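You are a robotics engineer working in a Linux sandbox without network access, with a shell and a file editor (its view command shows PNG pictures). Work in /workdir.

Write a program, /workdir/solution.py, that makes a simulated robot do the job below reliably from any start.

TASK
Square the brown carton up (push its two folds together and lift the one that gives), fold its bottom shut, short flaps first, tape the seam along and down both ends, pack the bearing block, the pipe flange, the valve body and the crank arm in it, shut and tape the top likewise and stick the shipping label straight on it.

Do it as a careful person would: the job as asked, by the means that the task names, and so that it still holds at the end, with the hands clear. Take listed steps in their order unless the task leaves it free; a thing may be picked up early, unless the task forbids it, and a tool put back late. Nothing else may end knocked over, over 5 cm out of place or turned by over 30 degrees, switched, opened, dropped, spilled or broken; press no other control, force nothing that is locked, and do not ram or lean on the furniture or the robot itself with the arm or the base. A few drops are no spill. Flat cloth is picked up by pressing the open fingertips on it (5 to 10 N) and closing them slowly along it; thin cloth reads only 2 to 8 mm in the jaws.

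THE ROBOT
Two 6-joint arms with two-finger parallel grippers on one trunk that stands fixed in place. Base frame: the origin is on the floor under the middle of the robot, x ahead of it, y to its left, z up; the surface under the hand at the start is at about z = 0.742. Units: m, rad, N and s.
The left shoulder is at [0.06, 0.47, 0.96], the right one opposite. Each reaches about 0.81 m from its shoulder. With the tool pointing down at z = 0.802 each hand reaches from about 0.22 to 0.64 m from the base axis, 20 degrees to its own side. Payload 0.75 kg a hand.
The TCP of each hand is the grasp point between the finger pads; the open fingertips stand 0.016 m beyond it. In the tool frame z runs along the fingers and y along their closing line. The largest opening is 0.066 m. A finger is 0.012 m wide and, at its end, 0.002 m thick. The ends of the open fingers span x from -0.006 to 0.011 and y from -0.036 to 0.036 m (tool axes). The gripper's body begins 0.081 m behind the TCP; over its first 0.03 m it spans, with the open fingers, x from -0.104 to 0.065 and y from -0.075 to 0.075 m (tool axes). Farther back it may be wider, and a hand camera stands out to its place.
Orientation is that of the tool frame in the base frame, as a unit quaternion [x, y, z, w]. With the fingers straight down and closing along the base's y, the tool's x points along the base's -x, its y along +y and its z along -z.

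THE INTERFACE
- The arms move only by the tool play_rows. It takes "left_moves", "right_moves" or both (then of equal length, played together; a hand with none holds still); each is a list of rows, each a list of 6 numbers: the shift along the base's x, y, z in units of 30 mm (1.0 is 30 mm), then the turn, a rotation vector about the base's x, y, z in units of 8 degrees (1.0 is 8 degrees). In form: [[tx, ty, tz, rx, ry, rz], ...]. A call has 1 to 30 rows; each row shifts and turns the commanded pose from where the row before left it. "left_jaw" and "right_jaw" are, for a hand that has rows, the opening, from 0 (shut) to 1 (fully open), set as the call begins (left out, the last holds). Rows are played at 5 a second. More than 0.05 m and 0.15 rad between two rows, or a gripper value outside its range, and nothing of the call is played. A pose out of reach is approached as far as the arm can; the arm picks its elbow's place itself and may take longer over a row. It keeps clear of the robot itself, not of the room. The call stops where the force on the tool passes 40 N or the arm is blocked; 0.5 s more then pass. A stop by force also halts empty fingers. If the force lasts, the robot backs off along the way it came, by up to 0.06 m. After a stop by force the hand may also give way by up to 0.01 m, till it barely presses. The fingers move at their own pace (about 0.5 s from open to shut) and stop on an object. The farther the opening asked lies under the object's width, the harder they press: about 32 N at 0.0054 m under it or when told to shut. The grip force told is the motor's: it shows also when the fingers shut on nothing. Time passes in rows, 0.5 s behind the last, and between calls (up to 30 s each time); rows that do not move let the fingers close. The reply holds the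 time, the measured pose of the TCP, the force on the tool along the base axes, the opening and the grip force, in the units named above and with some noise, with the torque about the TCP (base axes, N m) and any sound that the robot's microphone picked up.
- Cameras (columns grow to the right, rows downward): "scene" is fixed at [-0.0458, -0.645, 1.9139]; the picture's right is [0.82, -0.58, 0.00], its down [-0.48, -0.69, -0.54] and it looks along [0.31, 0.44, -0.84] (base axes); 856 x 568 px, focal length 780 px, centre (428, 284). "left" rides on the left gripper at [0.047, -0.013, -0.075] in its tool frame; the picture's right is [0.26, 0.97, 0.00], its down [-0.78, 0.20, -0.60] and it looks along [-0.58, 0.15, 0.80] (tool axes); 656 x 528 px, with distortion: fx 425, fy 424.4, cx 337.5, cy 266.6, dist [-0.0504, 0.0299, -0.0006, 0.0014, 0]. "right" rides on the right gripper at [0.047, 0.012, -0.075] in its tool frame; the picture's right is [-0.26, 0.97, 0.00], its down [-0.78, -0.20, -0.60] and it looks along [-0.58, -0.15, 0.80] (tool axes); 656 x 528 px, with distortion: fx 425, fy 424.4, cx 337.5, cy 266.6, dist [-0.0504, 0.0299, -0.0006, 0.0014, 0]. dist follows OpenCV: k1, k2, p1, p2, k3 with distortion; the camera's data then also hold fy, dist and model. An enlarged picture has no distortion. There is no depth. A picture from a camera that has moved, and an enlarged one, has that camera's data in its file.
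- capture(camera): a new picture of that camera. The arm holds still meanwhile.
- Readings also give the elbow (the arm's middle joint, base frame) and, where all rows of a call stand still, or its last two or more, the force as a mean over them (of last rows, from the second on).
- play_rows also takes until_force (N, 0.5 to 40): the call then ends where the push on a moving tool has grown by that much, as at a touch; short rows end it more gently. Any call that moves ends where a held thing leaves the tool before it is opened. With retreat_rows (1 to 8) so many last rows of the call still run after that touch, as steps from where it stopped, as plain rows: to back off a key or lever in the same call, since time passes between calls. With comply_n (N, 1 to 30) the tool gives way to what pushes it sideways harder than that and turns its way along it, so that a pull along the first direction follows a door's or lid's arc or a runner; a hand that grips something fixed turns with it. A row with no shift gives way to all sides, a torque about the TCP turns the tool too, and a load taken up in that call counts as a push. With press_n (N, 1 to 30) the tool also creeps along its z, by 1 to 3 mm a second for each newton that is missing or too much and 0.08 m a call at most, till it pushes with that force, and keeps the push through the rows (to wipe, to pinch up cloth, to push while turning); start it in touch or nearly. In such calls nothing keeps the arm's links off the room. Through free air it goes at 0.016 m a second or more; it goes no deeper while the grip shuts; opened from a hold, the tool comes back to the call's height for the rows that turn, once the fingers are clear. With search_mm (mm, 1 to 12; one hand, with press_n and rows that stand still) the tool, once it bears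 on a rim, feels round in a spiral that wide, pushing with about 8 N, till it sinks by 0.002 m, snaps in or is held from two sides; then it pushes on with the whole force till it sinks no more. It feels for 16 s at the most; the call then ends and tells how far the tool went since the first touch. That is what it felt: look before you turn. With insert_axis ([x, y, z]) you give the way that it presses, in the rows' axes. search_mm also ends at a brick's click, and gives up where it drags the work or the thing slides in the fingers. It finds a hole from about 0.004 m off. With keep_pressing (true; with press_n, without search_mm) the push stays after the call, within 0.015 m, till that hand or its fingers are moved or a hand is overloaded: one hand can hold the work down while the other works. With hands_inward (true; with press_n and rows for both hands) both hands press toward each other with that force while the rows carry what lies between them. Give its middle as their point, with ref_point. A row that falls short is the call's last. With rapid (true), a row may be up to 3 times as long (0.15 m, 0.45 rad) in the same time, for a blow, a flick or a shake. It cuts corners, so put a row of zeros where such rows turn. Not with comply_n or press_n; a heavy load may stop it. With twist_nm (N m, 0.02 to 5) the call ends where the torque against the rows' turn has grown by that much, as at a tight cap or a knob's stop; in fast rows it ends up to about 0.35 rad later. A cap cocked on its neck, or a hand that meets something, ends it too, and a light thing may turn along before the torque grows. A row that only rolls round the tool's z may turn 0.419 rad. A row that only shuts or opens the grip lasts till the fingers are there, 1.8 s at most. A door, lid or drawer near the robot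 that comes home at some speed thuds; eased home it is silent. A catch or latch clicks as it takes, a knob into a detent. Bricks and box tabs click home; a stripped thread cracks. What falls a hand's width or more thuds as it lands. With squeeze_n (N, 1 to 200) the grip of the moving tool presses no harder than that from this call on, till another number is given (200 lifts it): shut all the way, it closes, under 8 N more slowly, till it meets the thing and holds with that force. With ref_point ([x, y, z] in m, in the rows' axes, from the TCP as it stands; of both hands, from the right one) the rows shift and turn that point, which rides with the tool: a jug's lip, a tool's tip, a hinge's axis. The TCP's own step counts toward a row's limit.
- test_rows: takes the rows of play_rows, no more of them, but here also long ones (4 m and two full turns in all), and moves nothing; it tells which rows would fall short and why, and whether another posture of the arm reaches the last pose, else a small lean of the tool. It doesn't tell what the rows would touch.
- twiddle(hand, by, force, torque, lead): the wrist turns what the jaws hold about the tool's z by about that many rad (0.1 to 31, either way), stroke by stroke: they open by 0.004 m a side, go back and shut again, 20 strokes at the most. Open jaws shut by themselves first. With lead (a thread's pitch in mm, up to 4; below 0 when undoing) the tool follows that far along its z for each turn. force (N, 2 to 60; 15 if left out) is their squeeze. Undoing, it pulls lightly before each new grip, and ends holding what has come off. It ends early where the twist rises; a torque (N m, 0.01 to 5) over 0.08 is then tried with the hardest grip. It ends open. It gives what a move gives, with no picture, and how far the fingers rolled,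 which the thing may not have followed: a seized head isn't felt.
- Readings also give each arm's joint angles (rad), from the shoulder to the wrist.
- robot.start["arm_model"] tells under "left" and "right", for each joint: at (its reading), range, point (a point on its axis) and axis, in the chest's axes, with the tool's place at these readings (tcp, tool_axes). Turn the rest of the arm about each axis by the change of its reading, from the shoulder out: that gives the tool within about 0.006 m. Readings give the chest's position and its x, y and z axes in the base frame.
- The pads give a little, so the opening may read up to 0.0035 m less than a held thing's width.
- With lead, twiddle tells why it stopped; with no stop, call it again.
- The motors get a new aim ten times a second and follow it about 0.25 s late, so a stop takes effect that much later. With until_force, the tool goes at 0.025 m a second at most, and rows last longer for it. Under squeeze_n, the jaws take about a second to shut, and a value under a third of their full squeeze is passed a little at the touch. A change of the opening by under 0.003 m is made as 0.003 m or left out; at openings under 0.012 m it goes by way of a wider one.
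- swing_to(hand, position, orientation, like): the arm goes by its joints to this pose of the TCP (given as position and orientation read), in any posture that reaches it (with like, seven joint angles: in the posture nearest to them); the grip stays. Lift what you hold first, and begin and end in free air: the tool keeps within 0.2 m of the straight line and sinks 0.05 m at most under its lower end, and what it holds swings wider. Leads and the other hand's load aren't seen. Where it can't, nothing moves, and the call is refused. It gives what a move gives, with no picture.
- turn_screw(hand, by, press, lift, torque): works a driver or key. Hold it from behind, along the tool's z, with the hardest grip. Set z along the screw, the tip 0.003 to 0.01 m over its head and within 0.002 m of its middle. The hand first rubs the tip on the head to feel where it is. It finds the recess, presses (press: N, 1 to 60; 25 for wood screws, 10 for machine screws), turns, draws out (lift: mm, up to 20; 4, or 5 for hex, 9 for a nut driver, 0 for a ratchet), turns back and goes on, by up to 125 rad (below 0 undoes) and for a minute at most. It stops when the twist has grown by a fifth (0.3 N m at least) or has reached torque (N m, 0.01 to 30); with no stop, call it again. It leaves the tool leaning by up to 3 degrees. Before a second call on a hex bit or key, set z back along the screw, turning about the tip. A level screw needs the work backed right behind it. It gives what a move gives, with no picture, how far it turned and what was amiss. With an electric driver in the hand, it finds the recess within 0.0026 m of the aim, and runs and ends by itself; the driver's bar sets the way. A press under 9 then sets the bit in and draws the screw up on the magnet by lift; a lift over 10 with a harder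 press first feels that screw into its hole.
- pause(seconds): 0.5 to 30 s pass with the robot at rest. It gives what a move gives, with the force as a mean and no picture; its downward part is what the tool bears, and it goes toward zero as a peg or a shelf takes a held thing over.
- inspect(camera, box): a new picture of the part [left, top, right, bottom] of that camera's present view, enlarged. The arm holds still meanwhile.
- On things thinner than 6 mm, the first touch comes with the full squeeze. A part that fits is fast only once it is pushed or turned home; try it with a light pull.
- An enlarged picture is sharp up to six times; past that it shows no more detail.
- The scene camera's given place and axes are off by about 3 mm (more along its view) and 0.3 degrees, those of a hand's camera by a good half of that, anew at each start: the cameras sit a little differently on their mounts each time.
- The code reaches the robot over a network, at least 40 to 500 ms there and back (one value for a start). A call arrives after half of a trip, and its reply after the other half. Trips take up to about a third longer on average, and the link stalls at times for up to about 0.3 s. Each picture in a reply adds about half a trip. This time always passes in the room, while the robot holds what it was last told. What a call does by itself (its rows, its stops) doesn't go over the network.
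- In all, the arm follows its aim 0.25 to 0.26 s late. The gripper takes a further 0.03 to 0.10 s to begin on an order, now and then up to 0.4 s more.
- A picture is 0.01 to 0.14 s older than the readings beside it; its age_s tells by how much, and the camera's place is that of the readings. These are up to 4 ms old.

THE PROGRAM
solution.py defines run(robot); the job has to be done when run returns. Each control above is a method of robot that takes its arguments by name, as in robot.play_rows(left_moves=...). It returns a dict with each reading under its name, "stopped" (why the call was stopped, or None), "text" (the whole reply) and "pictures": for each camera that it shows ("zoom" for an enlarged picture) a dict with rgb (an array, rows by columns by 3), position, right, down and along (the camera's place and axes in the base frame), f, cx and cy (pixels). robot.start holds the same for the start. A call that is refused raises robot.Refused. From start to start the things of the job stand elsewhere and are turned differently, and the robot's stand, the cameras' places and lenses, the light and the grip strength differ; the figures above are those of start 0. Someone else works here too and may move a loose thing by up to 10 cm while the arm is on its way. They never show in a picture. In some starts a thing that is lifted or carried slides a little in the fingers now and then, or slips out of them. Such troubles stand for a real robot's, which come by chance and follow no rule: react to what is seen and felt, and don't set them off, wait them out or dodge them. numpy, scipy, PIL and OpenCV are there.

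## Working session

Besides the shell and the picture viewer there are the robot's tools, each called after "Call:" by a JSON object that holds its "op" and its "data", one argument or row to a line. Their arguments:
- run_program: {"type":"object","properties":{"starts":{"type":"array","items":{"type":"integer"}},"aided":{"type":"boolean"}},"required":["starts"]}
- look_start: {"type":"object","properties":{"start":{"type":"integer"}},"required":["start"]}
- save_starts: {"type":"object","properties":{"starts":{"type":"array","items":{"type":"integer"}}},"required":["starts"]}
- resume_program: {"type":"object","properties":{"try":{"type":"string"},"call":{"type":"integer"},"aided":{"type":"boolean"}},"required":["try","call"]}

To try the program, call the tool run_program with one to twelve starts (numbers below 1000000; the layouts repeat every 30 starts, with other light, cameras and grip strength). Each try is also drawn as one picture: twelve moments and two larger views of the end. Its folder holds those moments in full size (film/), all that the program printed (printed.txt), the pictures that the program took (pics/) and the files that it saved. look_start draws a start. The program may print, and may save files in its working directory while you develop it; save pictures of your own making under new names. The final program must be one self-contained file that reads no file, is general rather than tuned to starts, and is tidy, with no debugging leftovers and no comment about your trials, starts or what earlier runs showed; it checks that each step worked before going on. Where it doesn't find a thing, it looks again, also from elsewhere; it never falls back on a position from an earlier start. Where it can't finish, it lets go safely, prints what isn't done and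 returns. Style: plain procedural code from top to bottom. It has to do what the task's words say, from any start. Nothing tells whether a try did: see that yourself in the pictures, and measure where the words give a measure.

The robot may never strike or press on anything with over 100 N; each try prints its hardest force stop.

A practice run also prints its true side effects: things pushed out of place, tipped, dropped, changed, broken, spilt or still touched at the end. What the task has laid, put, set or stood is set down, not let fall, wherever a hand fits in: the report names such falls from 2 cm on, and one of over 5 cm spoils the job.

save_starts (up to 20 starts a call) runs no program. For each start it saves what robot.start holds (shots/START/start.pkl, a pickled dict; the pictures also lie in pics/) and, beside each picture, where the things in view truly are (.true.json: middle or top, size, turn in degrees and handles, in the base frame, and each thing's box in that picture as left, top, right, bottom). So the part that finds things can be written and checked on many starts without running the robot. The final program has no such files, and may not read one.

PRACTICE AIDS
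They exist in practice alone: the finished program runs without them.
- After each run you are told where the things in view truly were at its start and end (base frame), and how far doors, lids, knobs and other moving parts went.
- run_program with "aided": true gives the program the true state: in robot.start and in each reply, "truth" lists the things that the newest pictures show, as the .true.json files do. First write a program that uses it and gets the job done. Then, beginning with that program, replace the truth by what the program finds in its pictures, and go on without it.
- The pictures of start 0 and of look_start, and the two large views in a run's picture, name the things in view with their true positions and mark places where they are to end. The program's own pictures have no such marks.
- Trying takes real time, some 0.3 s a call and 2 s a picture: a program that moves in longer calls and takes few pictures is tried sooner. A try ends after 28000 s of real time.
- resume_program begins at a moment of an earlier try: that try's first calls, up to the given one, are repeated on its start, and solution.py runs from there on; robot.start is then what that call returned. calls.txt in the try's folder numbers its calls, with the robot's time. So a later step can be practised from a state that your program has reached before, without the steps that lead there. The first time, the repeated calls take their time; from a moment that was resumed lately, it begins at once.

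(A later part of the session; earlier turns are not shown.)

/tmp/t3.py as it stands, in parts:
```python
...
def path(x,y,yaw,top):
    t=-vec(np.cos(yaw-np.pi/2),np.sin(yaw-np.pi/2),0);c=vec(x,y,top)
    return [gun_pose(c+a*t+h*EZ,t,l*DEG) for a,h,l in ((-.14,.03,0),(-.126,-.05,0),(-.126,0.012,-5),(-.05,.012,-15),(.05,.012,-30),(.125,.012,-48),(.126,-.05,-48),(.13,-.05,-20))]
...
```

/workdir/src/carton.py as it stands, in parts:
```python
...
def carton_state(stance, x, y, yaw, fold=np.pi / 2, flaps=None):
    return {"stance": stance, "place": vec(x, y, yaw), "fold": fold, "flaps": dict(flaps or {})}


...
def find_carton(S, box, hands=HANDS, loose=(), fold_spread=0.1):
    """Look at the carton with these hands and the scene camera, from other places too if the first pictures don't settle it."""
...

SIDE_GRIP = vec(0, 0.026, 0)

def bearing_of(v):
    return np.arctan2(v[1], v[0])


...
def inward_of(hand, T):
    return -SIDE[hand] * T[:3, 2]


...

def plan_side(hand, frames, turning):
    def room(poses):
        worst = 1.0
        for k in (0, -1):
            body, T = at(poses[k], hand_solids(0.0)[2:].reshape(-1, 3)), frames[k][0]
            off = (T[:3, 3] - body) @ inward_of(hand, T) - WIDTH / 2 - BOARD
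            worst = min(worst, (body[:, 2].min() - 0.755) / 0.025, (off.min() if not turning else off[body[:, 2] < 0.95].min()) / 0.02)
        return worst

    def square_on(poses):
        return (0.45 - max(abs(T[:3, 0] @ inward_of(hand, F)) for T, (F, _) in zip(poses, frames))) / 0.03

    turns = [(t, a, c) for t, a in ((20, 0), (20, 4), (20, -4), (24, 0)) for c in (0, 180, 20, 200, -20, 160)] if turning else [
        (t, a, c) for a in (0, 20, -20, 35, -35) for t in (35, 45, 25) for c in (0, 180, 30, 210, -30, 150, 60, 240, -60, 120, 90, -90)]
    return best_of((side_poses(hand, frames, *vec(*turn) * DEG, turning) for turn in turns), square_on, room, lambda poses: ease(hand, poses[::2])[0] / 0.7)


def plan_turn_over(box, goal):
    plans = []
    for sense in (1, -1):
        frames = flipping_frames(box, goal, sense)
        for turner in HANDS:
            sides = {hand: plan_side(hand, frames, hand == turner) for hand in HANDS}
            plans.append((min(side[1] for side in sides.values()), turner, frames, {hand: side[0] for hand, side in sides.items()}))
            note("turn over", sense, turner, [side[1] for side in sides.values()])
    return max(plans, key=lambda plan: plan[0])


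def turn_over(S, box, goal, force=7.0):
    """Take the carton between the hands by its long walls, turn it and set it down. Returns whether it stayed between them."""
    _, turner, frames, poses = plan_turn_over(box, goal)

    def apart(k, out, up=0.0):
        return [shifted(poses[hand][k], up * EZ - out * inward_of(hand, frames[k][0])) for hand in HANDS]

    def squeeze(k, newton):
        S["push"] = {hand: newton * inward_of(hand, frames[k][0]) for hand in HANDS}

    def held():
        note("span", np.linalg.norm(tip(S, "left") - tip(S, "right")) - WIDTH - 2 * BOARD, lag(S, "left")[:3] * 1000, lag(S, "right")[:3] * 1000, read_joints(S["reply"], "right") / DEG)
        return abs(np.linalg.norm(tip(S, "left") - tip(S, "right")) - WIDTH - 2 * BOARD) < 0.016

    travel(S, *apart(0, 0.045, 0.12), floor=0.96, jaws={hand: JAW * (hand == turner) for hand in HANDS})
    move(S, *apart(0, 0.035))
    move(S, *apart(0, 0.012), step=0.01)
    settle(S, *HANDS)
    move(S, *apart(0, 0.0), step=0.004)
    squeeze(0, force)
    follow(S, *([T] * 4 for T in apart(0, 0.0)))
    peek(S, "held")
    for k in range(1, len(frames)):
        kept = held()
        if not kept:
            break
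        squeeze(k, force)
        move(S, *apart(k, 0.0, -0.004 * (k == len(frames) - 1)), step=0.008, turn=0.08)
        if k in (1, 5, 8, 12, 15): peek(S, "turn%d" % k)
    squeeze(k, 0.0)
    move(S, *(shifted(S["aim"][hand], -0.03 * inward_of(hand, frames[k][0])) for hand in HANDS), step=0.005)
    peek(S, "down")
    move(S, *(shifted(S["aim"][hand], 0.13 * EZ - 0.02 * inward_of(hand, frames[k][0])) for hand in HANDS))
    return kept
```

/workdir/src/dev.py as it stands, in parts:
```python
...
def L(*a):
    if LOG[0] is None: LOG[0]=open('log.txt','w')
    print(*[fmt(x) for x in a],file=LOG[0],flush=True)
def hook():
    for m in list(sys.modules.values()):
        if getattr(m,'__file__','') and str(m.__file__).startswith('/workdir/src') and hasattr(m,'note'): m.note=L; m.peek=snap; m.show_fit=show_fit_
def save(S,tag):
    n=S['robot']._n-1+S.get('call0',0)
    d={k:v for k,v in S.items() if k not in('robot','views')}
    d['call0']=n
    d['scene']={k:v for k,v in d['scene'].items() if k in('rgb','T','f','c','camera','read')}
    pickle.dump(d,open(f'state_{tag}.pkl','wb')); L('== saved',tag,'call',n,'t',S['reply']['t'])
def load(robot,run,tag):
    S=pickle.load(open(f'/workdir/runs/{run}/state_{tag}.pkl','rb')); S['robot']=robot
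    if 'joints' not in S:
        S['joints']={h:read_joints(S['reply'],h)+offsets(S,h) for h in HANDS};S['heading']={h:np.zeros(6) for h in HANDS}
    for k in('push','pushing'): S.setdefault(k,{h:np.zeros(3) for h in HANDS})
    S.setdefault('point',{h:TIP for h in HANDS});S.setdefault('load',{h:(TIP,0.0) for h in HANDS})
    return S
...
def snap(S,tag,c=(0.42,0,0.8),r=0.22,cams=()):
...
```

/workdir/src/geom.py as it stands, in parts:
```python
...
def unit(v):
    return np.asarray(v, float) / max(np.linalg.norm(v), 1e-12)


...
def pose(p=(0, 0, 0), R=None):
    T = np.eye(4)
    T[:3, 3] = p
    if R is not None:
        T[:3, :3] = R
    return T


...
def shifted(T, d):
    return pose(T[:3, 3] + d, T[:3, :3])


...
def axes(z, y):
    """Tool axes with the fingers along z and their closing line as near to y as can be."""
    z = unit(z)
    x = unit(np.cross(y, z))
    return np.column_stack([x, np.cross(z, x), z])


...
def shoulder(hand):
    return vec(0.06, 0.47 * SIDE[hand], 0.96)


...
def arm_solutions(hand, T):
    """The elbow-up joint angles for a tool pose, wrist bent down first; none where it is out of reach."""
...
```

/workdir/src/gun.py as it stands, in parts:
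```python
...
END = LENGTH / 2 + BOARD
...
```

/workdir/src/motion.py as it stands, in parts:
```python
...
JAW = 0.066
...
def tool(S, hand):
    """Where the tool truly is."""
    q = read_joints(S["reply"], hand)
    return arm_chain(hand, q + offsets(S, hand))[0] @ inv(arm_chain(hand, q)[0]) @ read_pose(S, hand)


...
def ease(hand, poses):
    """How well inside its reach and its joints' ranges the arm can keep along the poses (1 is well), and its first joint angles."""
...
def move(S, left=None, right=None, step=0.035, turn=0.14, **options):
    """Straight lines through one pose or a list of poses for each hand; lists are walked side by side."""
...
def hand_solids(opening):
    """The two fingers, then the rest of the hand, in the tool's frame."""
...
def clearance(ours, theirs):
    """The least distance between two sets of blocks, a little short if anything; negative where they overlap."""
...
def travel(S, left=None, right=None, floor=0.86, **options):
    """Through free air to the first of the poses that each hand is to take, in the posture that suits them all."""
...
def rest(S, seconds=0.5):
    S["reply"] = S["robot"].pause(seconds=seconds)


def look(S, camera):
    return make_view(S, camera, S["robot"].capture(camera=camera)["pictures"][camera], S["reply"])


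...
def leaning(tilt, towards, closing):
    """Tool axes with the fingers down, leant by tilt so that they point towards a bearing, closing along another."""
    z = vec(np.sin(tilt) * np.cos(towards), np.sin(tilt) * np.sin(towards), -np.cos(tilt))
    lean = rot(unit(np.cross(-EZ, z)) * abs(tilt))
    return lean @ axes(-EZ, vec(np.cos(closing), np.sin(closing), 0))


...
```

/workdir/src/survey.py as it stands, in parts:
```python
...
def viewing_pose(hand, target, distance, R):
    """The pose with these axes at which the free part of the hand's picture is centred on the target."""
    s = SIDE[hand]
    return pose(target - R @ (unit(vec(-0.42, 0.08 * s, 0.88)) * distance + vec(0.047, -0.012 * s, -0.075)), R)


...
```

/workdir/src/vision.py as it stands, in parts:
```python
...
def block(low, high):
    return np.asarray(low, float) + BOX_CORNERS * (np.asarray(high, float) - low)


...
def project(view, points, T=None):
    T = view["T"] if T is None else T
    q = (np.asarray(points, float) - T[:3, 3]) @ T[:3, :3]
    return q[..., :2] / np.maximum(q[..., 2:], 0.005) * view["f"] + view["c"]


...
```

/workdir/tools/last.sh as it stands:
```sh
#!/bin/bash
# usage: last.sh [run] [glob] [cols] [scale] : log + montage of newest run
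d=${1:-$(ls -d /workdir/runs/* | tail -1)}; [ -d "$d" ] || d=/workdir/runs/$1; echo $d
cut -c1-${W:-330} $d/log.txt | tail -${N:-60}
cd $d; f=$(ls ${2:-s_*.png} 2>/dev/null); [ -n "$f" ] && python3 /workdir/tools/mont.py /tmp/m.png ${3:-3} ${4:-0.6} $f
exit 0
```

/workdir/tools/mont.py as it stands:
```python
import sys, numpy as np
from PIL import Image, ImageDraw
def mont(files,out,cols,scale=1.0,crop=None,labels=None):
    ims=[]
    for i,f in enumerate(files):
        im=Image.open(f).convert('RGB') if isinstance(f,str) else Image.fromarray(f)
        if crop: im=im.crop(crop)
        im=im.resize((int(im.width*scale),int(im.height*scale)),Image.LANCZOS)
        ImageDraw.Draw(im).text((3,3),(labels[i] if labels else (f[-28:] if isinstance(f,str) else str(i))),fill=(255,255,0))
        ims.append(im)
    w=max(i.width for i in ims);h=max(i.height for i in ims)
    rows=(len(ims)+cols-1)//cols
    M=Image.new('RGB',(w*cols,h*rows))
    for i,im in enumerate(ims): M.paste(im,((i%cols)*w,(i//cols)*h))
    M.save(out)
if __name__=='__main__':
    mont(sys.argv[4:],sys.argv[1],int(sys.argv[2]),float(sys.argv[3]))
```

```bash
cd /workdir; cat >> src/dev.py <<'E'
def true_things(start):
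    d=pickle.load(open('/workdir/tools/layouts.pkl','rb'))[start%30]
    return {n:t for n,t in d.items() if 'carton' not in n}
def true_obstacles(start):
    out=[]
    for n,t in true_things(start).items():
        s=np.array(t['size'])/2;lo,hi=t['foot_top_z']
        if abs(t['tilt']-90)<30: s=s[[0,2,1]]
        out.append(at(pose((*t['centre'][:2],0),rz(t['yaw']*DEG)),block((-s[0],-s[1],lo),(s[0],s[1],hi))))
    return np.array(out)
E
python3 - <<'E'
s=open('src/carton.py').read()
s=s.replace("SIDE_GRIP = vec(0, 0.026, 0)","SIDE_GRIP = vec(0, 0.034, 0)")
a=s.index("def plan_side");b=s.index("    def square_on")
s=s[:a]+'''def room_over_bench(S, T, opening=0.0):
    """How far the hand keeps from the bench and from the things on it."""
    solids = at(T, hand_solids(opening))
    lowest = solids[2:, :, 2].min()
    return lowest - MAT_Z if lowest > 0.85 else min(lowest - MAT_Z, clearance(solids, S["obstacles"]))


def plan_side(S, hand, frames, turning):
    def room(poses):
        worst = 1.0
        for k in (0, -1, -3, -5, 3):
            body, T, inward = at(poses[k], hand_solids(0.0)[2:].reshape(-1, 3)), frames[k][0], inward_of(hand, frames[k][0])
            off = (T[:3, 3] - body) @ inward - WIDTH / 2 - BOARD
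            worst = min(worst, off.min() / 0.02, room_over_bench(S, shifted(poses[k], -0.01 * inward), JAW * turning) / 0.025)
        return worst

'''+s[b:]
s=s.replace("square_on, room, lambda poses: ease(hand, poses[::2])[0] / 0.7)","square_on, lambda poses: ease(hand, poses[::2])[0] / 0.7, room)")
s=s.replace("def plan_turn_over(box, goal)","def plan_turn_over(S, box, goal)").replace("plan_side(hand, frames, hand","plan_side(S, hand, frames, hand").replace("= plan_turn_over(box, goal)","= plan_turn_over(S, box, goal)")
s=s.replace("move(S, *apart(0, 0.035))","move(S, *apart(0, 0.03, 0.01))")
s=s.replace("-0.03 * inward_of(hand, frames[k][0])","-0.015 * inward_of(hand, frames[k][0]) + 0.008 * EZ")
s=s.replace("0.13 * EZ - 0.02 * inward_of","0.13 * EZ - 0.04 * inward_of")
open('src/carton.py','w').write(s)
E
cat > /tmp/t.py <<'E'
import sys,pickle; sys.path[:0]=['/workdir/src','/workdir/tools']
from gun import *
from dev import *
import carton,time
np.set_printoptions(precision=2,suppress=True,linewidth=200)
carton.note=print
S={'obstacles':true_obstacles(8)}
box=carton_state('bottom up',.404,-.018,63.5*DEG)
for y,yaw in ((-.04,65),(-.06,70)):
    t=time.time();sc,turner,fr,ps=plan_turn_over(S,box,carton_state('upright',.4,y,yaw*DEG));print(sc,time.time()-t)
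    for h in HANDS:
      for k in (0,8,-1):
        T=ps[h][k];print(h,k,arm_solutions(h,T)[0]/DEG,T[:3,0],T[:3,2],at(T,(-.112,0,-.11)),room_over_bench(S,T))
E
python3 /tmp/t.py
cat > solution.py <<'E'
import sys
sys.path[:0]=['/workdir/src','/workdir/tools']
from gun import *
from dev import *
hook()
def run(robot):
    S=load(robot,'054_start8','found');S['obstacles']=true_obstacles(8)
    goal=carton_state('upright',.40,-.06,70*DEG)
    L(turn_over(S,S['box'],goal,6.0))
    S['box']=goal
    save(S,'over')
    snap(S,'end')
E
```

```text
turn over 1 left [np.float64(0.5678991851539106), 1.0]
turn over 1 right [1.0, np.float64(0.10974715458300775)]
turn over -1 left [np.float64(0.17508651269515507), 1.0]
turn over -1 right [1.0, np.float64(0.3907962888879334)]
0.5678991851539106 0.17163753509521484
left 0 [  26.2    61.33   60.27   74.16   87.07 -101.23] [-0.17  0.39 -0.9 ] [-0.51 -0.82 -0.26] [0.52 0.11 0.97] 0.02794965625297874
left 8 [ 26.48  57.02  72.79  91.83  85.68 -19.87] [-0.87  0.34  0.34] [-0.37 -0.93 -0.02] [0.58 0.12 0.84] 0.019290517068301427
left -1 [29.07 61.13 57.86 68.11 83.08 83.17] [ 0.11 -0.5   0.86] [-0.51 -0.77 -0.38] [0.49 0.19 0.78] 0.0154941294198776
right 0 [ 43.51  22.01 126.96 142.42  27.34 -67.43] [-0.89  0.45 -0.  ] [ 0.37  0.73 -0.57] [ 0.43 -0.23  0.91] 0.07122984295508417
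right 8 [ 41.74  13.78 128.07 127.51  23.29 -53.26] [-0.9   0.43 -0.  ] [ 0.36  0.74 -0.57] [ 0.43 -0.24  0.95] 0.12773420608738606
right -1 [ 39.88  21.67 130.26 137.88  31.22 -67.34] [-0.91  0.42  0.  ] [ 0.35  0.74 -0.57] [ 0.43 -0.25  0.9 ] 0.052924310815606335
turn over 1 left [np.float64(0.8746345802875943), 1.0]
turn over 1 right [1.0, np.float64(0.11040668889698343)]
turn over -1 left [np.float64(0.17508651269515507), 1.0]
turn over -1 right [1.0, np.float64(0.42728301715725503)]
0.8746345802875943 0.1681680679321289
left 0 [  26.19   56.65   69.47   76.78   80.9  -125.11] [ 0.12  0.25 -0.96] [-0.43 -0.86 -0.28] [0.48 0.13 0.98] 0.03975391326216471
left 8 [ 27.6   56.12  75.76  95.6   83.79 -42.19] [-0.94  0.33 -0.  ] [-0.33 -0.94 -0.  ] [0.58 0.11 0.88] 0.025500000000000078
left -1 [31.57 52.37 75.36 76.82 66.81 57.45] [-0.14 -0.38  0.91] [-0.31 -0.86 -0.41] [0.48 0.17 0.77] 0.02186586450718986
right 0 [ 43.51  22.01 126.96 142.42  27.34 -67.43] [-0.89  0.45 -0.  ] [ 0.37  0.73 -0.57] [ 0.43 -0.23  0.91] 0.07122984295508417
right 8 [ 38.52  13.58 128.4  119.07  26.32 -48.92] [-0.92  0.39  0.  ] [ 0.32  0.75 -0.57] [ 0.44 -0.25  0.95] 0.12773420608738606
right -1 [ 33.36  21.65 130.3  122.4   35.39 -61.01] [-0.94  0.34 -0.  ] [ 0.28  0.77 -0.57] [ 0.45 -0.27  0.9 ] 0.047163795813465303
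```

Call:
{"op": "resume_program", "data": {
  "try": "054_start8",
  "call": 303,
  "aided": true
}}

```text
start 8: the program ran to its end; ended at 495 s after 33 calls; force stops 0; side effects: none; picture: runs/061_start8/film.png
truly, at the start (base frame, m): brown carton middle [0.447, 0.015, 0.744], turned -75.0 degrees; bearing block middle [0.4, 0.297, 0.754], turned 110.0 degrees; brown carton inside top [0.404, 0.003, 0.82], turned -75.0 degrees; pipe flange middle [0.323, -0.298, 0.757], turned 79.0 degrees; valve body middle [0.474, 0.313, 0.757], turned -98.0 degrees; crank arm middle [0.445, -0.506, 0.752], turned -4.0 degrees; shipping label middle [0.586, 0.265, 0.815], turned -107.0 degrees; brown carton back bottom flap middle [0.4, -0.153, 0.753], turned to 0.0 degrees (shut 90.0, open 0.0); brown carton front bottom flap middle [0.361, -0.008, 0.744], turned to 0.0 degrees (shut 90.0, open 0.0); brown carton left wall middle [0.438, 0.049, 0.75], turned to 2.0 degrees (shut 90.0, open 0.0); brown carton left bottom flap middle [0.356, 0.027, 0.75], turned to 0.0 degrees (shut 90.0, open 0.0); brown carton back wall middle [0.485, -0.13, 0.753], turned to 178.0 degrees (shut 90.0, open 0.0); brown carton left top flap middle [0.52, 0.07, 0.75], turned to 0.0 degrees (shut 90.0, open 0.0); label feeder middle [0.611, 0.258, 0.777], turned -107.0 degrees; brown carton front top flap middle [0.533, 0.037, 0.744], turned to 0.0 degrees (shut 90.0, open 0.0); brown carton back top flap middle [0.571, -0.107, 0.753], turned to 0.0 degrees (shut 90.0, open 0.0)
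truly, at the end (base frame, m): brown carton middle [0.429, 0.012, 0.794], turned -15.0 degrees; bearing block middle [0.4, 0.297, 0.754], turned 110.0 degrees; brown carton inside top [0.409, -0.062, 0.75], turned -15.0 degrees; pipe flange middle [0.323, -0.298, 0.757], turned 79.0 degrees; valve body middle [0.474, 0.313, 0.757], turned -98.0 degrees; crank arm middle [0.445, -0.506, 0.752], turned -4.0 degrees; shipping label middle [0.586, 0.265, 0.815], turned -107.0 degrees; brown carton back top flap middle [0.382, -0.134, 0.883], turned to 0.3 degrees (shut 90.0, open 0.0); brown carton front top flap middle [0.427, 0.008, 0.883], turned to 6.4 degrees (shut 90.0, open 0.0); brown carton back wall middle [0.382, -0.135, 0.794], turned to 87.6 degrees (shut 90.0, open 0.0); brown carton left top flap middle [0.297, -0.032, 0.879], turned to -0.1 degrees (shut 90.0, open 0.0); brown carton right top flap middle [0.513, -0.09, 0.879], turned to 0.2 degrees (shut 90.0, open 0.0); brown carton left wall middle [0.297, -0.032, 0.794], turned to 92.4 degrees (shut 90.0, open 0.0); brown carton front bottom flap middle [0.419, -0.025, 0.744], turned to 90.2 degrees (shut 90.0, open 0.0); brown carton back bottom flap middle [0.392, -0.098, 0.744], turned to 90.0 degrees (shut 90.0, open 0.0); brown carton right wall middle [0.513, -0.091, 0.794], turned to 92.4 degrees (shut 90.0, open 0.0)
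truly, parts that move: brown carton back bottom flap turns from 90 (shut) to 0 (open) degrees: 0 at the start, 0 to 90.2 on the way, 90 at the end; brown carton front bottom flap turns from 90 (shut) to 0 (open) degrees: 0 at the start, 0 to 90.3 on the way, 90.2 at the end; brown carton left wall turns from 90 (shut) to 0 (open) degrees: 2 at the start, 2 to 92.4 on the way, 92.4 at the end; brown carton left bottom flap turns from 90 (shut) to 0 (open) degrees: 0 at the start, 0 to 90 on the way, 89.9 at the end; brown carton back wall turns from 90 (shut) to 0 (open) degrees: 178 at the start, 87.6 to 178 on the way, 87.6 at the end; brown carton left top flap turns from 90 (shut) to 0 (open) degrees: 0 at the start, -0.1 to 0 on the way, -0.1 at the end; brown carton front top flap turns from 90 (shut) to 0 (open) degrees: 0 at the start, 0 to 8.2 on the way, 6.4 at the end; brown carton back top flap turns from 90 (shut) to 0 (open) degrees: 0 at the start, 0 to 0.9 on the way, 0.3 at the end
```

```bash
cd /workdir; W=200 tools/last.sh "" "s_*.png" 4 0.5
```

```text
/workdir/runs/061_start8
turn over 1 left [0.8746, 1.0]
turn over 1 right [1.0, 0.1139]
turn over -1 left [0.1751, 1.0]
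turn over -1 right [1.0, 0.4197]
held carton [0.431, 0.055, 0.868] 154.0 90 fbf=90.3 ftf=6.3 kbf=90.2 kw=87.6 lbf=90 lw=92.4 rbf=90 rw=92.4
span 0.0041 [-0.2606, -0.5899, -0.6615] [1.0619, 1.6022, 1.7594] [42.6854, 22.0016, 127.1966, 144.7864, 27.502, -67.3798]
turn1 carton [0.431, 0.052, 0.889] 154.0 92 fbf=90.3 ftf=6.3 kbf=90.1 kw=87.6 lbf=90 lw=92.4 rbf=90 rw=92.4
span 0.0039 [-0.4237, 0.8592, 0.5373] [2.2093, 1.94, 7.8099] [42.6854, 19.0222, 127.1966, 139.9163, 24.9237, -62.3951]
span 0.0038 [-1.4975, 2.2668, -3.495] [2.8834, 2.0008, 8.5396] [42.3989, 14.8969, 127.082, 131.6084, 22.1162, -53.8007]
span 0.0036 [-1.3588, 2.3649, 0.2224] [4.3484, 1.615, 8.6365] [41.5967, 11.9748, 126.7956, 120.7795, 21.0848, -43.4875]
span 0.0034 [-2.4115, 2.4982, 0.415] [4.7378, 1.1716, 7.8473] [40.9092, 10.0841, 126.681, 114.8207, 21.0848, -37.9871]
turn5 carton [0.453, 0.029, 0.932] 155.0 92 fbf=90.3 ftf=6.3 kbf=90.1 kw=87.6 lbf=89.9 lw=92.4 rbf=89.9 rw=92.4
span 0.0031 [-2.7436, 1.5319, 3.1234] [3.5736, 0.8494, 6.9443] [40.2216, 9.3965, 126.681, 111.7841, 21.6005, -35.6953]
span 0.0031 [-3.648, -0.2775, 2.654] [0.1047, 0.9303, 2.9172] [39.4195, 9.5111, 126.9102, 113.2738, 22.4026, -38.2163]
span 0.0027 [-2.0172, -0.2165, 4.3104] [-0.1348, 1.7983, 1.9844] [38.5028, 10.7716, 127.4831, 114.878, 23.7205, -40.9092]
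turn8 carton [0.461, 0.021, 0.88] 80.0 88 fbf=90.2 ftf=6.3 kbf=90.1 kw=87.6 lbf=89.9 lw=92.4 rbf=89.9 rw=92.4
span 0.0028 [-1.5774, 0.3788, 3.7281] [-0.8645, 2.5823, 2.144] [37.586, 13.5791, 128.3998, 120.2065, 26.1269, -47.7847]
span 0.003 [-0.3836, 1.0781, 3.653] [0.5893, 2.8651, 6.5322] [36.7839, 11.2873, 128.3998, 114.0186, 26.0123, -42.227]
span 0.0034 [-0.4498, 1.0409, 2.9305] [1.5464, 2.4747, 5.3221] [36.2109, 9.2819, 128.228, 108.0025, 26.0123, -36.3828]
span 0.0035 [0.799, 0.8834, 2.8738] [-0.7772, 3.4847, 7.2671] [35.2942, 8.9954, 128.1134, 106.1118, 26.5279, -35.0077]
turn12 carton [0.451, 0.016, 0.881] -17.0 90 fbf=90.2 ftf=6.3 kbf=90 kw=87.6 lbf=89.9 lw=92.4 rbf=89.9
span 0.0037 [-1.1312, 0.2242, 1.5021] [-1.3831, 2.3396, 3.3684] [34.6067, 9.2246, 128.3998, 106.7993, 27.6739, -37.0131]
span 0.0032 [2.0951, 0.2542, 2.1971] [-1.1982, 2.7628, 4.4276] [33.8045, 10.8862, 129.0874, 109.4922, 28.9917, -40.7946]
span 0.0022 [2.4084, 1.3317, -0.1796] [0.1374, 2.2227, 2.4046] [33.1743, 13.2926, 129.7749, 113.3883, 30.8251, -46.5242]
turn15 carton [0.423, 0.016, 0.803] -15.0 92 fbf=90.2 ftf=7.4 kbf=90 kw=87.6 lw=92.4 rbf=89.9
span 0.0031 [2.4744, 0.5301, 0.6491] [0.7547, 2.1524, 2.327] [32.3721, 17.3033, 130.5198, 118.7742, 33.6899, -54.4883]
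down carton [0.429, 0.012, 0.794] -15.0 90 fbf=90.2 ftf=6.4 kbf=90 kw=87.6 lbf=89.9 lw=92.4 rbf=89.9
True
== saved over call 335 t 494.9
end carton [0.429, 0.012, 0.794] -15.0 90 fbf=90.2 ftf=6.4 kbf=90 kw=87.6 lw=92.4 rw=92.4
```

View /tmp/m.png

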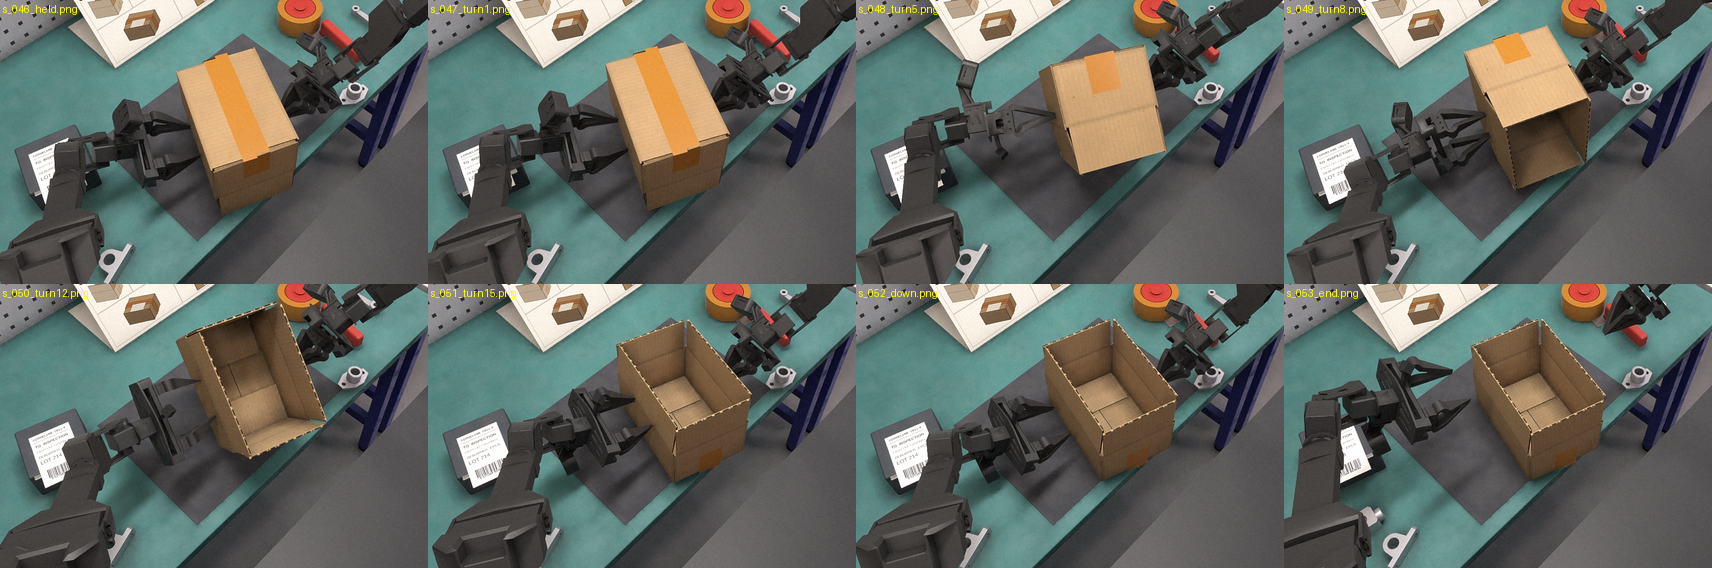

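```bash
cd /workdir
cat > solution.py <<'E'
import sys
sys.path[:0]=['/workdir/src','/workdir/tools']
from gun import *
from dev import *
hook()
def run(robot):
    S=load(robot,'061_start8','over');S['obstacles']=true_obstacles(8)
    box=find_carton(S,S['box'],loose=[('front',-1),('back',-1)])
    save(S,'upright')
    # right camera looks along +y at the left hand
    c=vec(.30,.16,1.16)
    cam=axes(EY,EX)
    best=None
    for rollc in range(0,360,20):
        Rc=axes(EY,vec(np.cos(rollc*DEG),0,np.sin(rollc*DEG)))
        al=unit(vec(-.58,-.15,.8))
        R=Rc@rot(unit(np.cross(al,EZ))*np.arccos(al[2]))
        T=pose(c-0.33*EY-R@vec(.047,.012,-.075),R)
        e=ease('right',[T])[0]
        if best is None or e>best[0]: best=(e,T)
    L(best[0]);travel(S,right=best[1],floor=1.0,jaws={'right':JAW})
    vs=[]
    for k,yaw in enumerate((0,90,180,45)):
        R=leaning(0,0,yaw*DEG);T=pose(c+R@vec(0.02,0,0.08),R)
        if ease('left',[T])[0]<0: L('skip',yaw);continue
        travel(S,left=T,floor=1.0,jaws={'left':0.035});rest(S)
        v=look(S,'right');vs.append(({k:v[k] for k in('rgb','T','f','c')},tool(S,'left')))
    pickle.dump(vs,open('hand.pkl','wb'))
E
cat > /tmp/h.py <<'E'
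import sys,pickle,glob; sys.path[:0]=['/workdir/src','/workdir/tools']
from gun import *
vs=pickle.load(open(sorted(glob.glob('/workdir/runs/*/hand.pkl'))[-1],'rb'))
ims=[]
for v,T in vs:
    im=(255*(v['rgb']/255.)**0.55).astype('u1');k=2
    im=cv2.resize(im,None,fx=k,fy=k,interpolation=cv2.INTER_CUBIC)
    for s in at(T,hand_solids(0.035)):
        p=(project(v,s)+.5)*k
        for a,b in BOX_EDGES: cv2.line(im,tuple(p[a].astype(int)),tuple(p[b].astype(int)),(255,0,255),1)
    c=(project(v,at(T,(-.02,0,-.08)))*k).astype(int)
    im=cv2.copyMakeBorder(im,400,400,400,400,0)[c[1]+50:c[1]+750,c[0]+50:c[0]+750]
    ims.append(im)
while len(ims)<4: ims.append(ims[0]*0)
cv2.imwrite('/tmp/m.png',np.vstack([np.hstack(ims[:2]),np.hstack(ims[2:4])])[...,::-1])
E
```

```text
(no output)
```

Call:
{"op": "resume_program", "data": {
  "try": "061_start8",
  "call": 335,
  "aided": true
}}

```text
start 8: the program ran to its end; ended at 534 s after 28 calls; force stops 0; side effects: none; picture: runs/062_start8/film.png
truly, at the start (base frame, m): brown carton middle [0.447, 0.015, 0.744], turned -75.0 degrees; bearing block middle [0.4, 0.297, 0.754], turned 110.0 degrees; brown carton inside top [0.404, 0.003, 0.82], turned -75.0 degrees; pipe flange middle [0.323, -0.298, 0.757], turned 79.0 degrees; valve body middle [0.474, 0.313, 0.757], turned -98.0 degrees; crank arm middle [0.445, -0.506, 0.752], turned -4.0 degrees; shipping label middle [0.586, 0.265, 0.815], turned -107.0 degrees; brown carton back bottom flap middle [0.4, -0.153, 0.753], turned to 0.0 degrees (shut 90.0, open 0.0); brown carton front bottom flap middle [0.361, -0.008, 0.744], turned to 0.0 degrees (shut 90.0, open 0.0); brown carton left wall middle [0.438, 0.049, 0.75], turned to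 2.0 degrees (shut 90.0, open 0.0); brown carton left bottom flap middle [0.356, 0.027, 0.75], turned to 0.0 degrees (shut 90.0, open 0.0); brown carton back wall middle [0.485, -0.13, 0.753], turned to 178.0 degrees (shut 90.0, open 0.0); brown carton left top flap middle [0.52, 0.07, 0.75], turned to 0.0 degrees (shut 90.0, open 0.0); label feeder middle [0.611, 0.258, 0.777], turned -107.0 degrees; brown carton front top flap middle [0.533, 0.037, 0.744], turned to 0.0 degrees (shut 90.0, open 0.0); brown carton back top flap middle [0.571, -0.107, 0.753], turned to 0.0 degrees (shut 90.0, open 0.0)
truly, at the end (base frame, m): brown carton middle [0.429, 0.012, 0.794], turned -15.0 degrees; bearing block middle [0.4, 0.297, 0.754], turned 110.0 degrees; brown carton inside top [0.409, -0.062, 0.75], turned -15.0 degrees; pipe flange middle [0.323, -0.298, 0.757], turned 79.0 degrees; valve body middle [0.474, 0.313, 0.757], turned -98.0 degrees; crank arm middle [0.445, -0.506, 0.752], turned -4.0 degrees; shipping label middle [0.586, 0.265, 0.815], turned -107.0 degrees; brown carton left top flap middle [0.297, -0.032, 0.879], turned to -0.1 degrees (shut 90.0, open 0.0); brown carton back top flap middle [0.382, -0.134, 0.883], turned to 0.3 degrees (shut 90.0, open 0.0); brown carton front top flap middle [0.427, 0.008, 0.883], turned to 6.4 degrees (shut 90.0, open 0.0); brown carton right top flap middle [0.513, -0.09, 0.879], turned to 0.2 degrees (shut 90.0, open 0.0); brown carton left wall middle [0.297, -0.032, 0.794], turned to 92.4 degrees (shut 90.0, open 0.0); brown carton back wall middle [0.382, -0.135, 0.794], turned to 87.6 degrees (shut 90.0, open 0.0); brown carton left bottom flap middle [0.334, -0.044, 0.748], turned to 89.9 degrees (shut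 90.0, open 0.0); brown carton right wall middle [0.513, -0.091, 0.794], turned to 92.4 degrees (shut 90.0, open 0.0); brown carton front bottom flap middle [0.419, -0.025, 0.744], turned to 90.2 degrees (shut 90.0, open 0.0)
truly, parts that move: brown carton back bottom flap turns from 90 (shut) to 0 (open) degrees: 0 at the start, 0 to 90.2 on the way, 90 at the end; brown carton front bottom flap turns from 90 (shut) to 0 (open) degrees: 0 at the start, 0 to 90.3 on the way, 90.2 at the end; brown carton left wall turns from 90 (shut) to 0 (open) degrees: 2 at the start, 2 to 92.4 on the way, 92.4 at the end; brown carton left bottom flap turns from 90 (shut) to 0 (open) degrees: 0 at the start, 0 to 90 on the way, 89.9 at the end; brown carton back wall turns from 90 (shut) to 0 (open) degrees: 178 at the start, 87.6 to 178 on the way, 87.6 at the end; brown carton left top flap turns from 90 (shut) to 0 (open) degrees: 0 at the start, -0.1 to 0 on the way, -0.1 at the end; brown carton front top flap turns from 90 (shut) to 0 (open) degrees: 0 at the start, 0 to 8.2 on the way, 6.4 at the end; brown carton back top flap turns from 90 (shut) to 0 (open) degrees: 0 at the start, 0 to 0.9 on the way, 0.3 at the end
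```

```bash
cd /workdir; tools/last.sh; python3 /tmp/h.py
```

```text
/workdir/runs/062_start8
carton fit [0.4095, -0.0646] 75.2881 87.5013 [1.1872, 5.2412] 0.4407
carton fit [0.4088, -0.0639] 74.9808 87.47 [1.4745, 6.5095] 0.5547
carton fit [0.408, -0.0636] 75.2624 88.1658 [0.8909, 0.0] 0.4358
== saved upright call 350 t 511.3
0.9901
```

View /tmp/m.png

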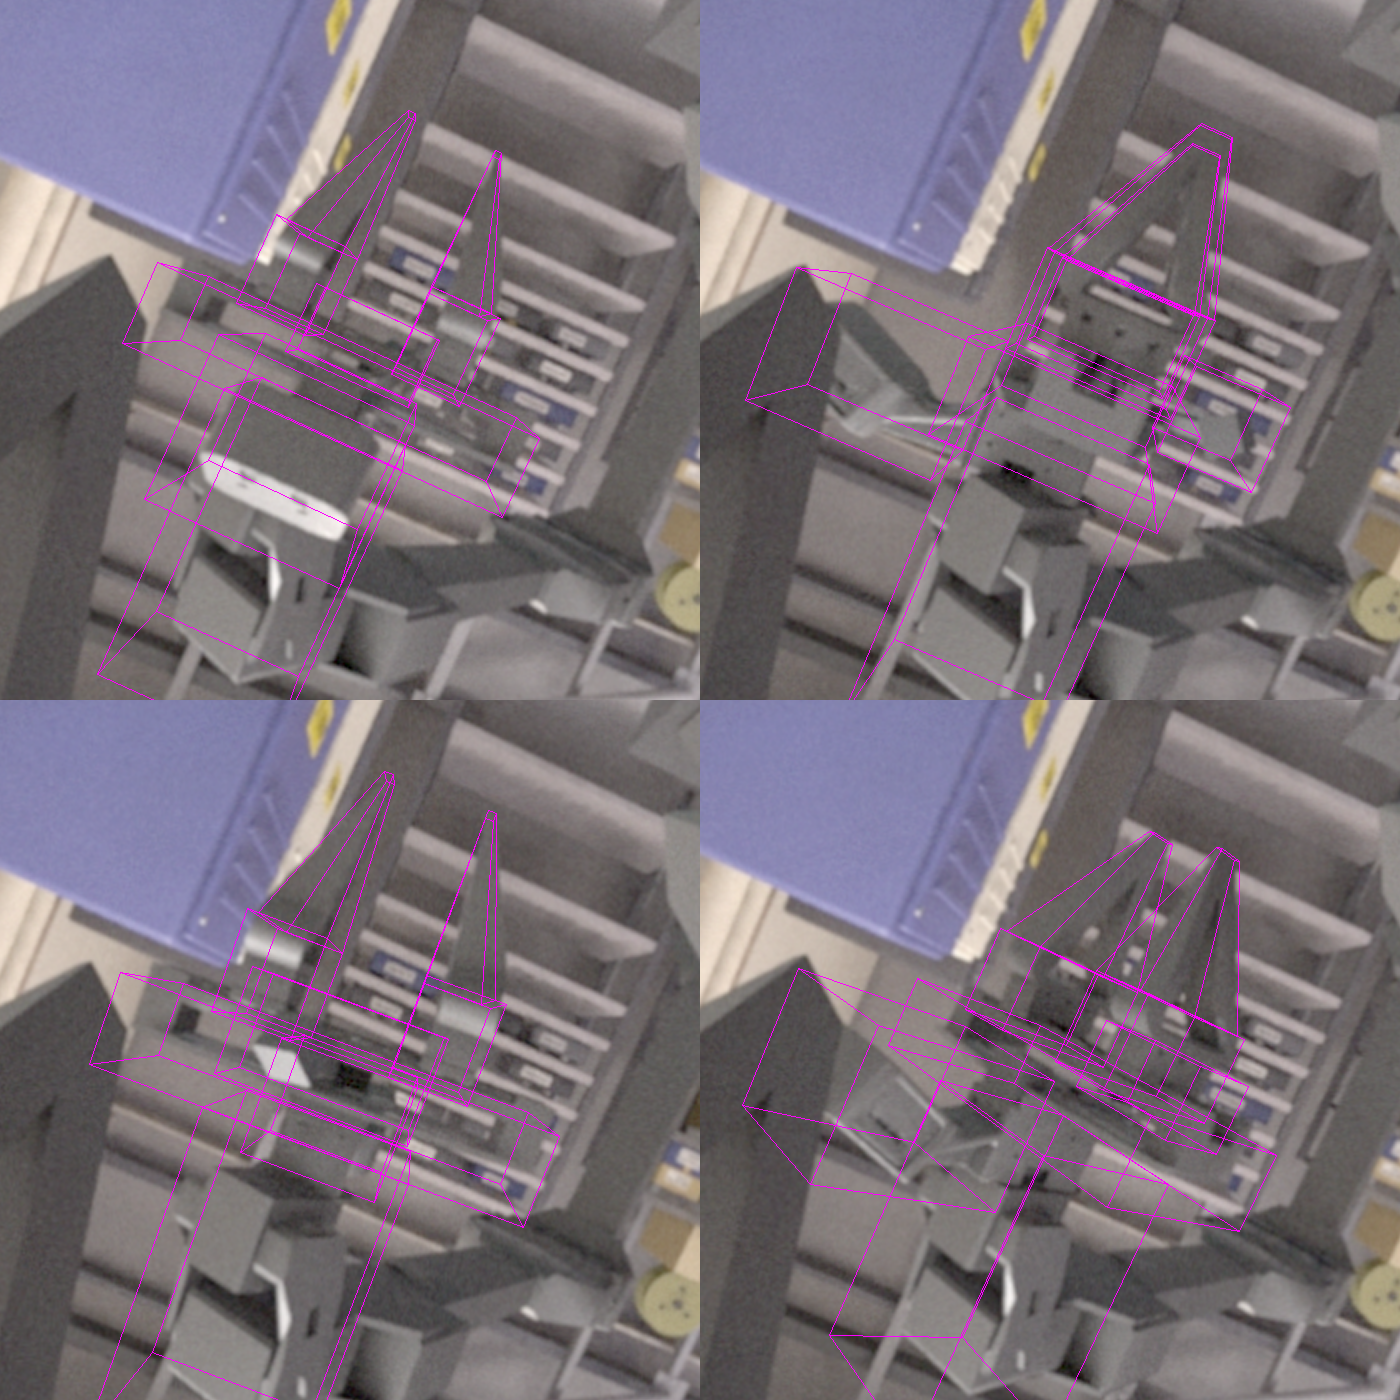

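```bash
cd /workdir; python3 - <<'E'
import pickle
L=pickle.load(open('tools/layouts.pkl','rb'))
for n in ['bearing block','valve body','pipe flange','crank arm']:
    print(n,sorted(set((tuple(L[s][n]['size']),L[s][n]['tilt'],tuple(L[s][n]['foot_top_z'])) for s in range(30) if n in L[s])))
E
cat > solution.py <<'E'
import sys
sys.path[:0]=['/workdir/src','/workdir/tools']
from gun import *
from dev import *
hook()
def run(robot):
    S=load(robot,'061_start8','over');S['obstacles']=true_obstacles(8)
    th=true_things(8);vs=[]
    move(S,*(shifted(S['aim'][h],0.08*EZ) for h in HANDS))
    for h,names in (('left',['bearing block','valve body']),('right',['pipe flange','crank arm'])):
        for n in names:
            c=np.array(th[n]['centre']);b=bearing_of(c-shoulder(h))
            for tilt,sw in ((-30,0),(20,50)):
                T=viewing_pose(h,c,0.22,leaning(tilt*DEG,b+sw*DEG,b+sw*DEG+np.pi/2))
                if ease(h,[T])[0]<0: L('skip',n,tilt);continue
                travel(S,**{h:T},floor=0.9,jaws={h:JAW});rest(S)
                v=look(S,h);p=project(v,c).astype(int)
                im=cv2.copyMakeBorder(v['rgb'],130,130,130,130,0)[p[1]:p[1]+260,p[0]:p[0]+260]
                cv2.imwrite('s_%s_%d.png'%(n[:4],tilt),cv2.resize(im,None,fx=1.7,fy=1.7,interpolation=cv2.INTER_CUBIC)[...,::-1])
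E
```

```text
bearing block [((0.084, 0.028, 0.041), 92, (0.739, 0.768)), ((0.084, 0.028, 0.041), 93, (0.738, 0.77))]
valve body [((0.072, 0.036, 0.034), 0, (0.74, 0.774))]
pipe flange [((0.076, 0.044, 0.032), 0, (0.74, 0.772)), ((0.076, 0.044, 0.032), 2, (0.74, 0.774)), ((0.076, 0.044, 0.032), 2, (0.74, 0.775)), ((0.076, 0.044, 0.032), 3, (0.739, 0.775)), ((0.076, 0.044, 0.032), 3, (0.739, 0.776))]
crank arm [((0.09, 0.029, 0.024), 0, (0.74, 0.764))]
```

Call:
{"op": "resume_program", "data": {
  "try": "061_start8",
  "call": 335,
  "aided": true
}}

```text
start 8: the program ran to its end; ended at 549 s after 25 calls; force stops 0; side effects: none; picture: runs/063_start8/film.png
truly, at the start (base frame, m): brown carton middle [0.447, 0.015, 0.744], turned -75.0 degrees; bearing block middle [0.4, 0.297, 0.754], turned 110.0 degrees; brown carton inside top [0.404, 0.003, 0.82], turned -75.0 degrees; pipe flange middle [0.323, -0.298, 0.757], turned 79.0 degrees; valve body middle [0.474, 0.313, 0.757], turned -98.0 degrees; crank arm middle [0.445, -0.506, 0.752], turned -4.0 degrees; shipping label middle [0.586, 0.265, 0.815], turned -107.0 degrees; brown carton back bottom flap middle [0.4, -0.153, 0.753], turned to 0.0 degrees (shut 90.0, open 0.0); brown carton front bottom flap middle [0.361, -0.008, 0.744], turned to 0.0 degrees (shut 90.0, open 0.0); brown carton left wall middle [0.438, 0.049, 0.75], turned to 2.0 degrees (shut 90.0, open 0.0); brown carton left bottom flap middle [0.356, 0.027, 0.75], turned to 0.0 degrees (shut 90.0, open 0.0); brown carton back wall middle [0.485, -0.13, 0.753], turned to 178.0 degrees (shut 90.0, open 0.0); brown carton left top flap middle [0.52, 0.07, 0.75], turned to 0.0 degrees (shut 90.0, open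 0.0); label feeder middle [0.611, 0.258, 0.777], turned -107.0 degrees; brown carton front top flap middle [0.533, 0.037, 0.744], turned to 0.0 degrees (shut 90.0, open 0.0); brown carton back top flap middle [0.571, -0.107, 0.753], turned to 0.0 degrees (shut 90.0, open 0.0)
truly, at the end (base frame, m): brown carton middle [0.429, 0.012, 0.794], turned -15.0 degrees; bearing block middle [0.4, 0.297, 0.754], turned 110.0 degrees; brown carton inside top [0.409, -0.062, 0.75], turned -15.0 degrees; pipe flange middle [0.323, -0.298, 0.757], turned 79.0 degrees; valve body middle [0.474, 0.313, 0.757], turned -98.0 degrees; crank arm middle [0.445, -0.506, 0.752], turned -4.0 degrees; shipping label middle [0.586, 0.265, 0.815], turned -107.0 degrees; label feeder middle [0.611, 0.258, 0.777], turned -107.0 degrees; red tape gun middle [0.522, -0.388, 0.769], turned -11.0 degrees; brown carton front top flap middle [0.427, 0.008, 0.883], turned to 6.4 degrees (shut 90.0, open 0.0); brown carton front bottom flap middle [0.419, -0.025, 0.744], turned to 90.2 degrees (shut 90.0, open 0.0); brown carton left top flap middle [0.297, -0.032, 0.879], turned to -0.1 degrees (shut 90.0, open 0.0); brown carton left wall middle [0.297, -0.032, 0.794], turned to 92.4 degrees (shut 90.0, open 0.0); brown carton left bottom flap middle [0.334, -0.044, 0.748], turned to 89.9 degrees (shut 90.0, open 0.0); brown carton right bottom flap middle [0.477, -0.079, 0.748], turned to 89.9 degrees (shut 90.0, open 0.0); brown carton right top flap middle [0.513, -0.09, 0.879], turned to 0.2 degrees (shut 90.0, open 0.0)
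truly, parts that move: brown carton back bottom flap turns from 90 (shut) to 0 (open) degrees: 0 at the start, 0 to 90 on the way, 90 at the end; brown carton front bottom flap turns from 90 (shut) to 0 (open) degrees: 0 at the start, 0 to 90.2 on the way, 90.2 at the end; brown carton left wall turns from 90 (shut) to 0 (open) degrees: 2 at the start, 2 to 92.4 on the way, 92.4 at the end; brown carton left bottom flap turns from 90 (shut) to 0 (open) degrees: 0 at the start, 0 to 89.9 on the way, 89.9 at the end; brown carton back wall turns from 90 (shut) to 0 (open) degrees: 178 at the start, 87.6 to 178 on the way, 87.6 at the end; brown carton left top flap turns from 90 (shut) to 0 (open) degrees: 0 at the start, -0.1 to 0 on the way, -0.1 at the end; brown carton front top flap turns from 90 (shut) to 0 (open) degrees: 0 at the start, 0 to 6.4 on the way, 6.4 at the end; brown carton back top flap turns from 90 (shut) to 0 (open) degrees: 0 at the start, 0 to 0.3 on the way, 0.3 at the end
```

```bash
cd /workdir; tools/last.sh "" "s_*.png" 4 0.9
```

```text
/workdir/runs/063_start8cut: /workdir/runs/063_start8/log.txt: No such file or directory
```

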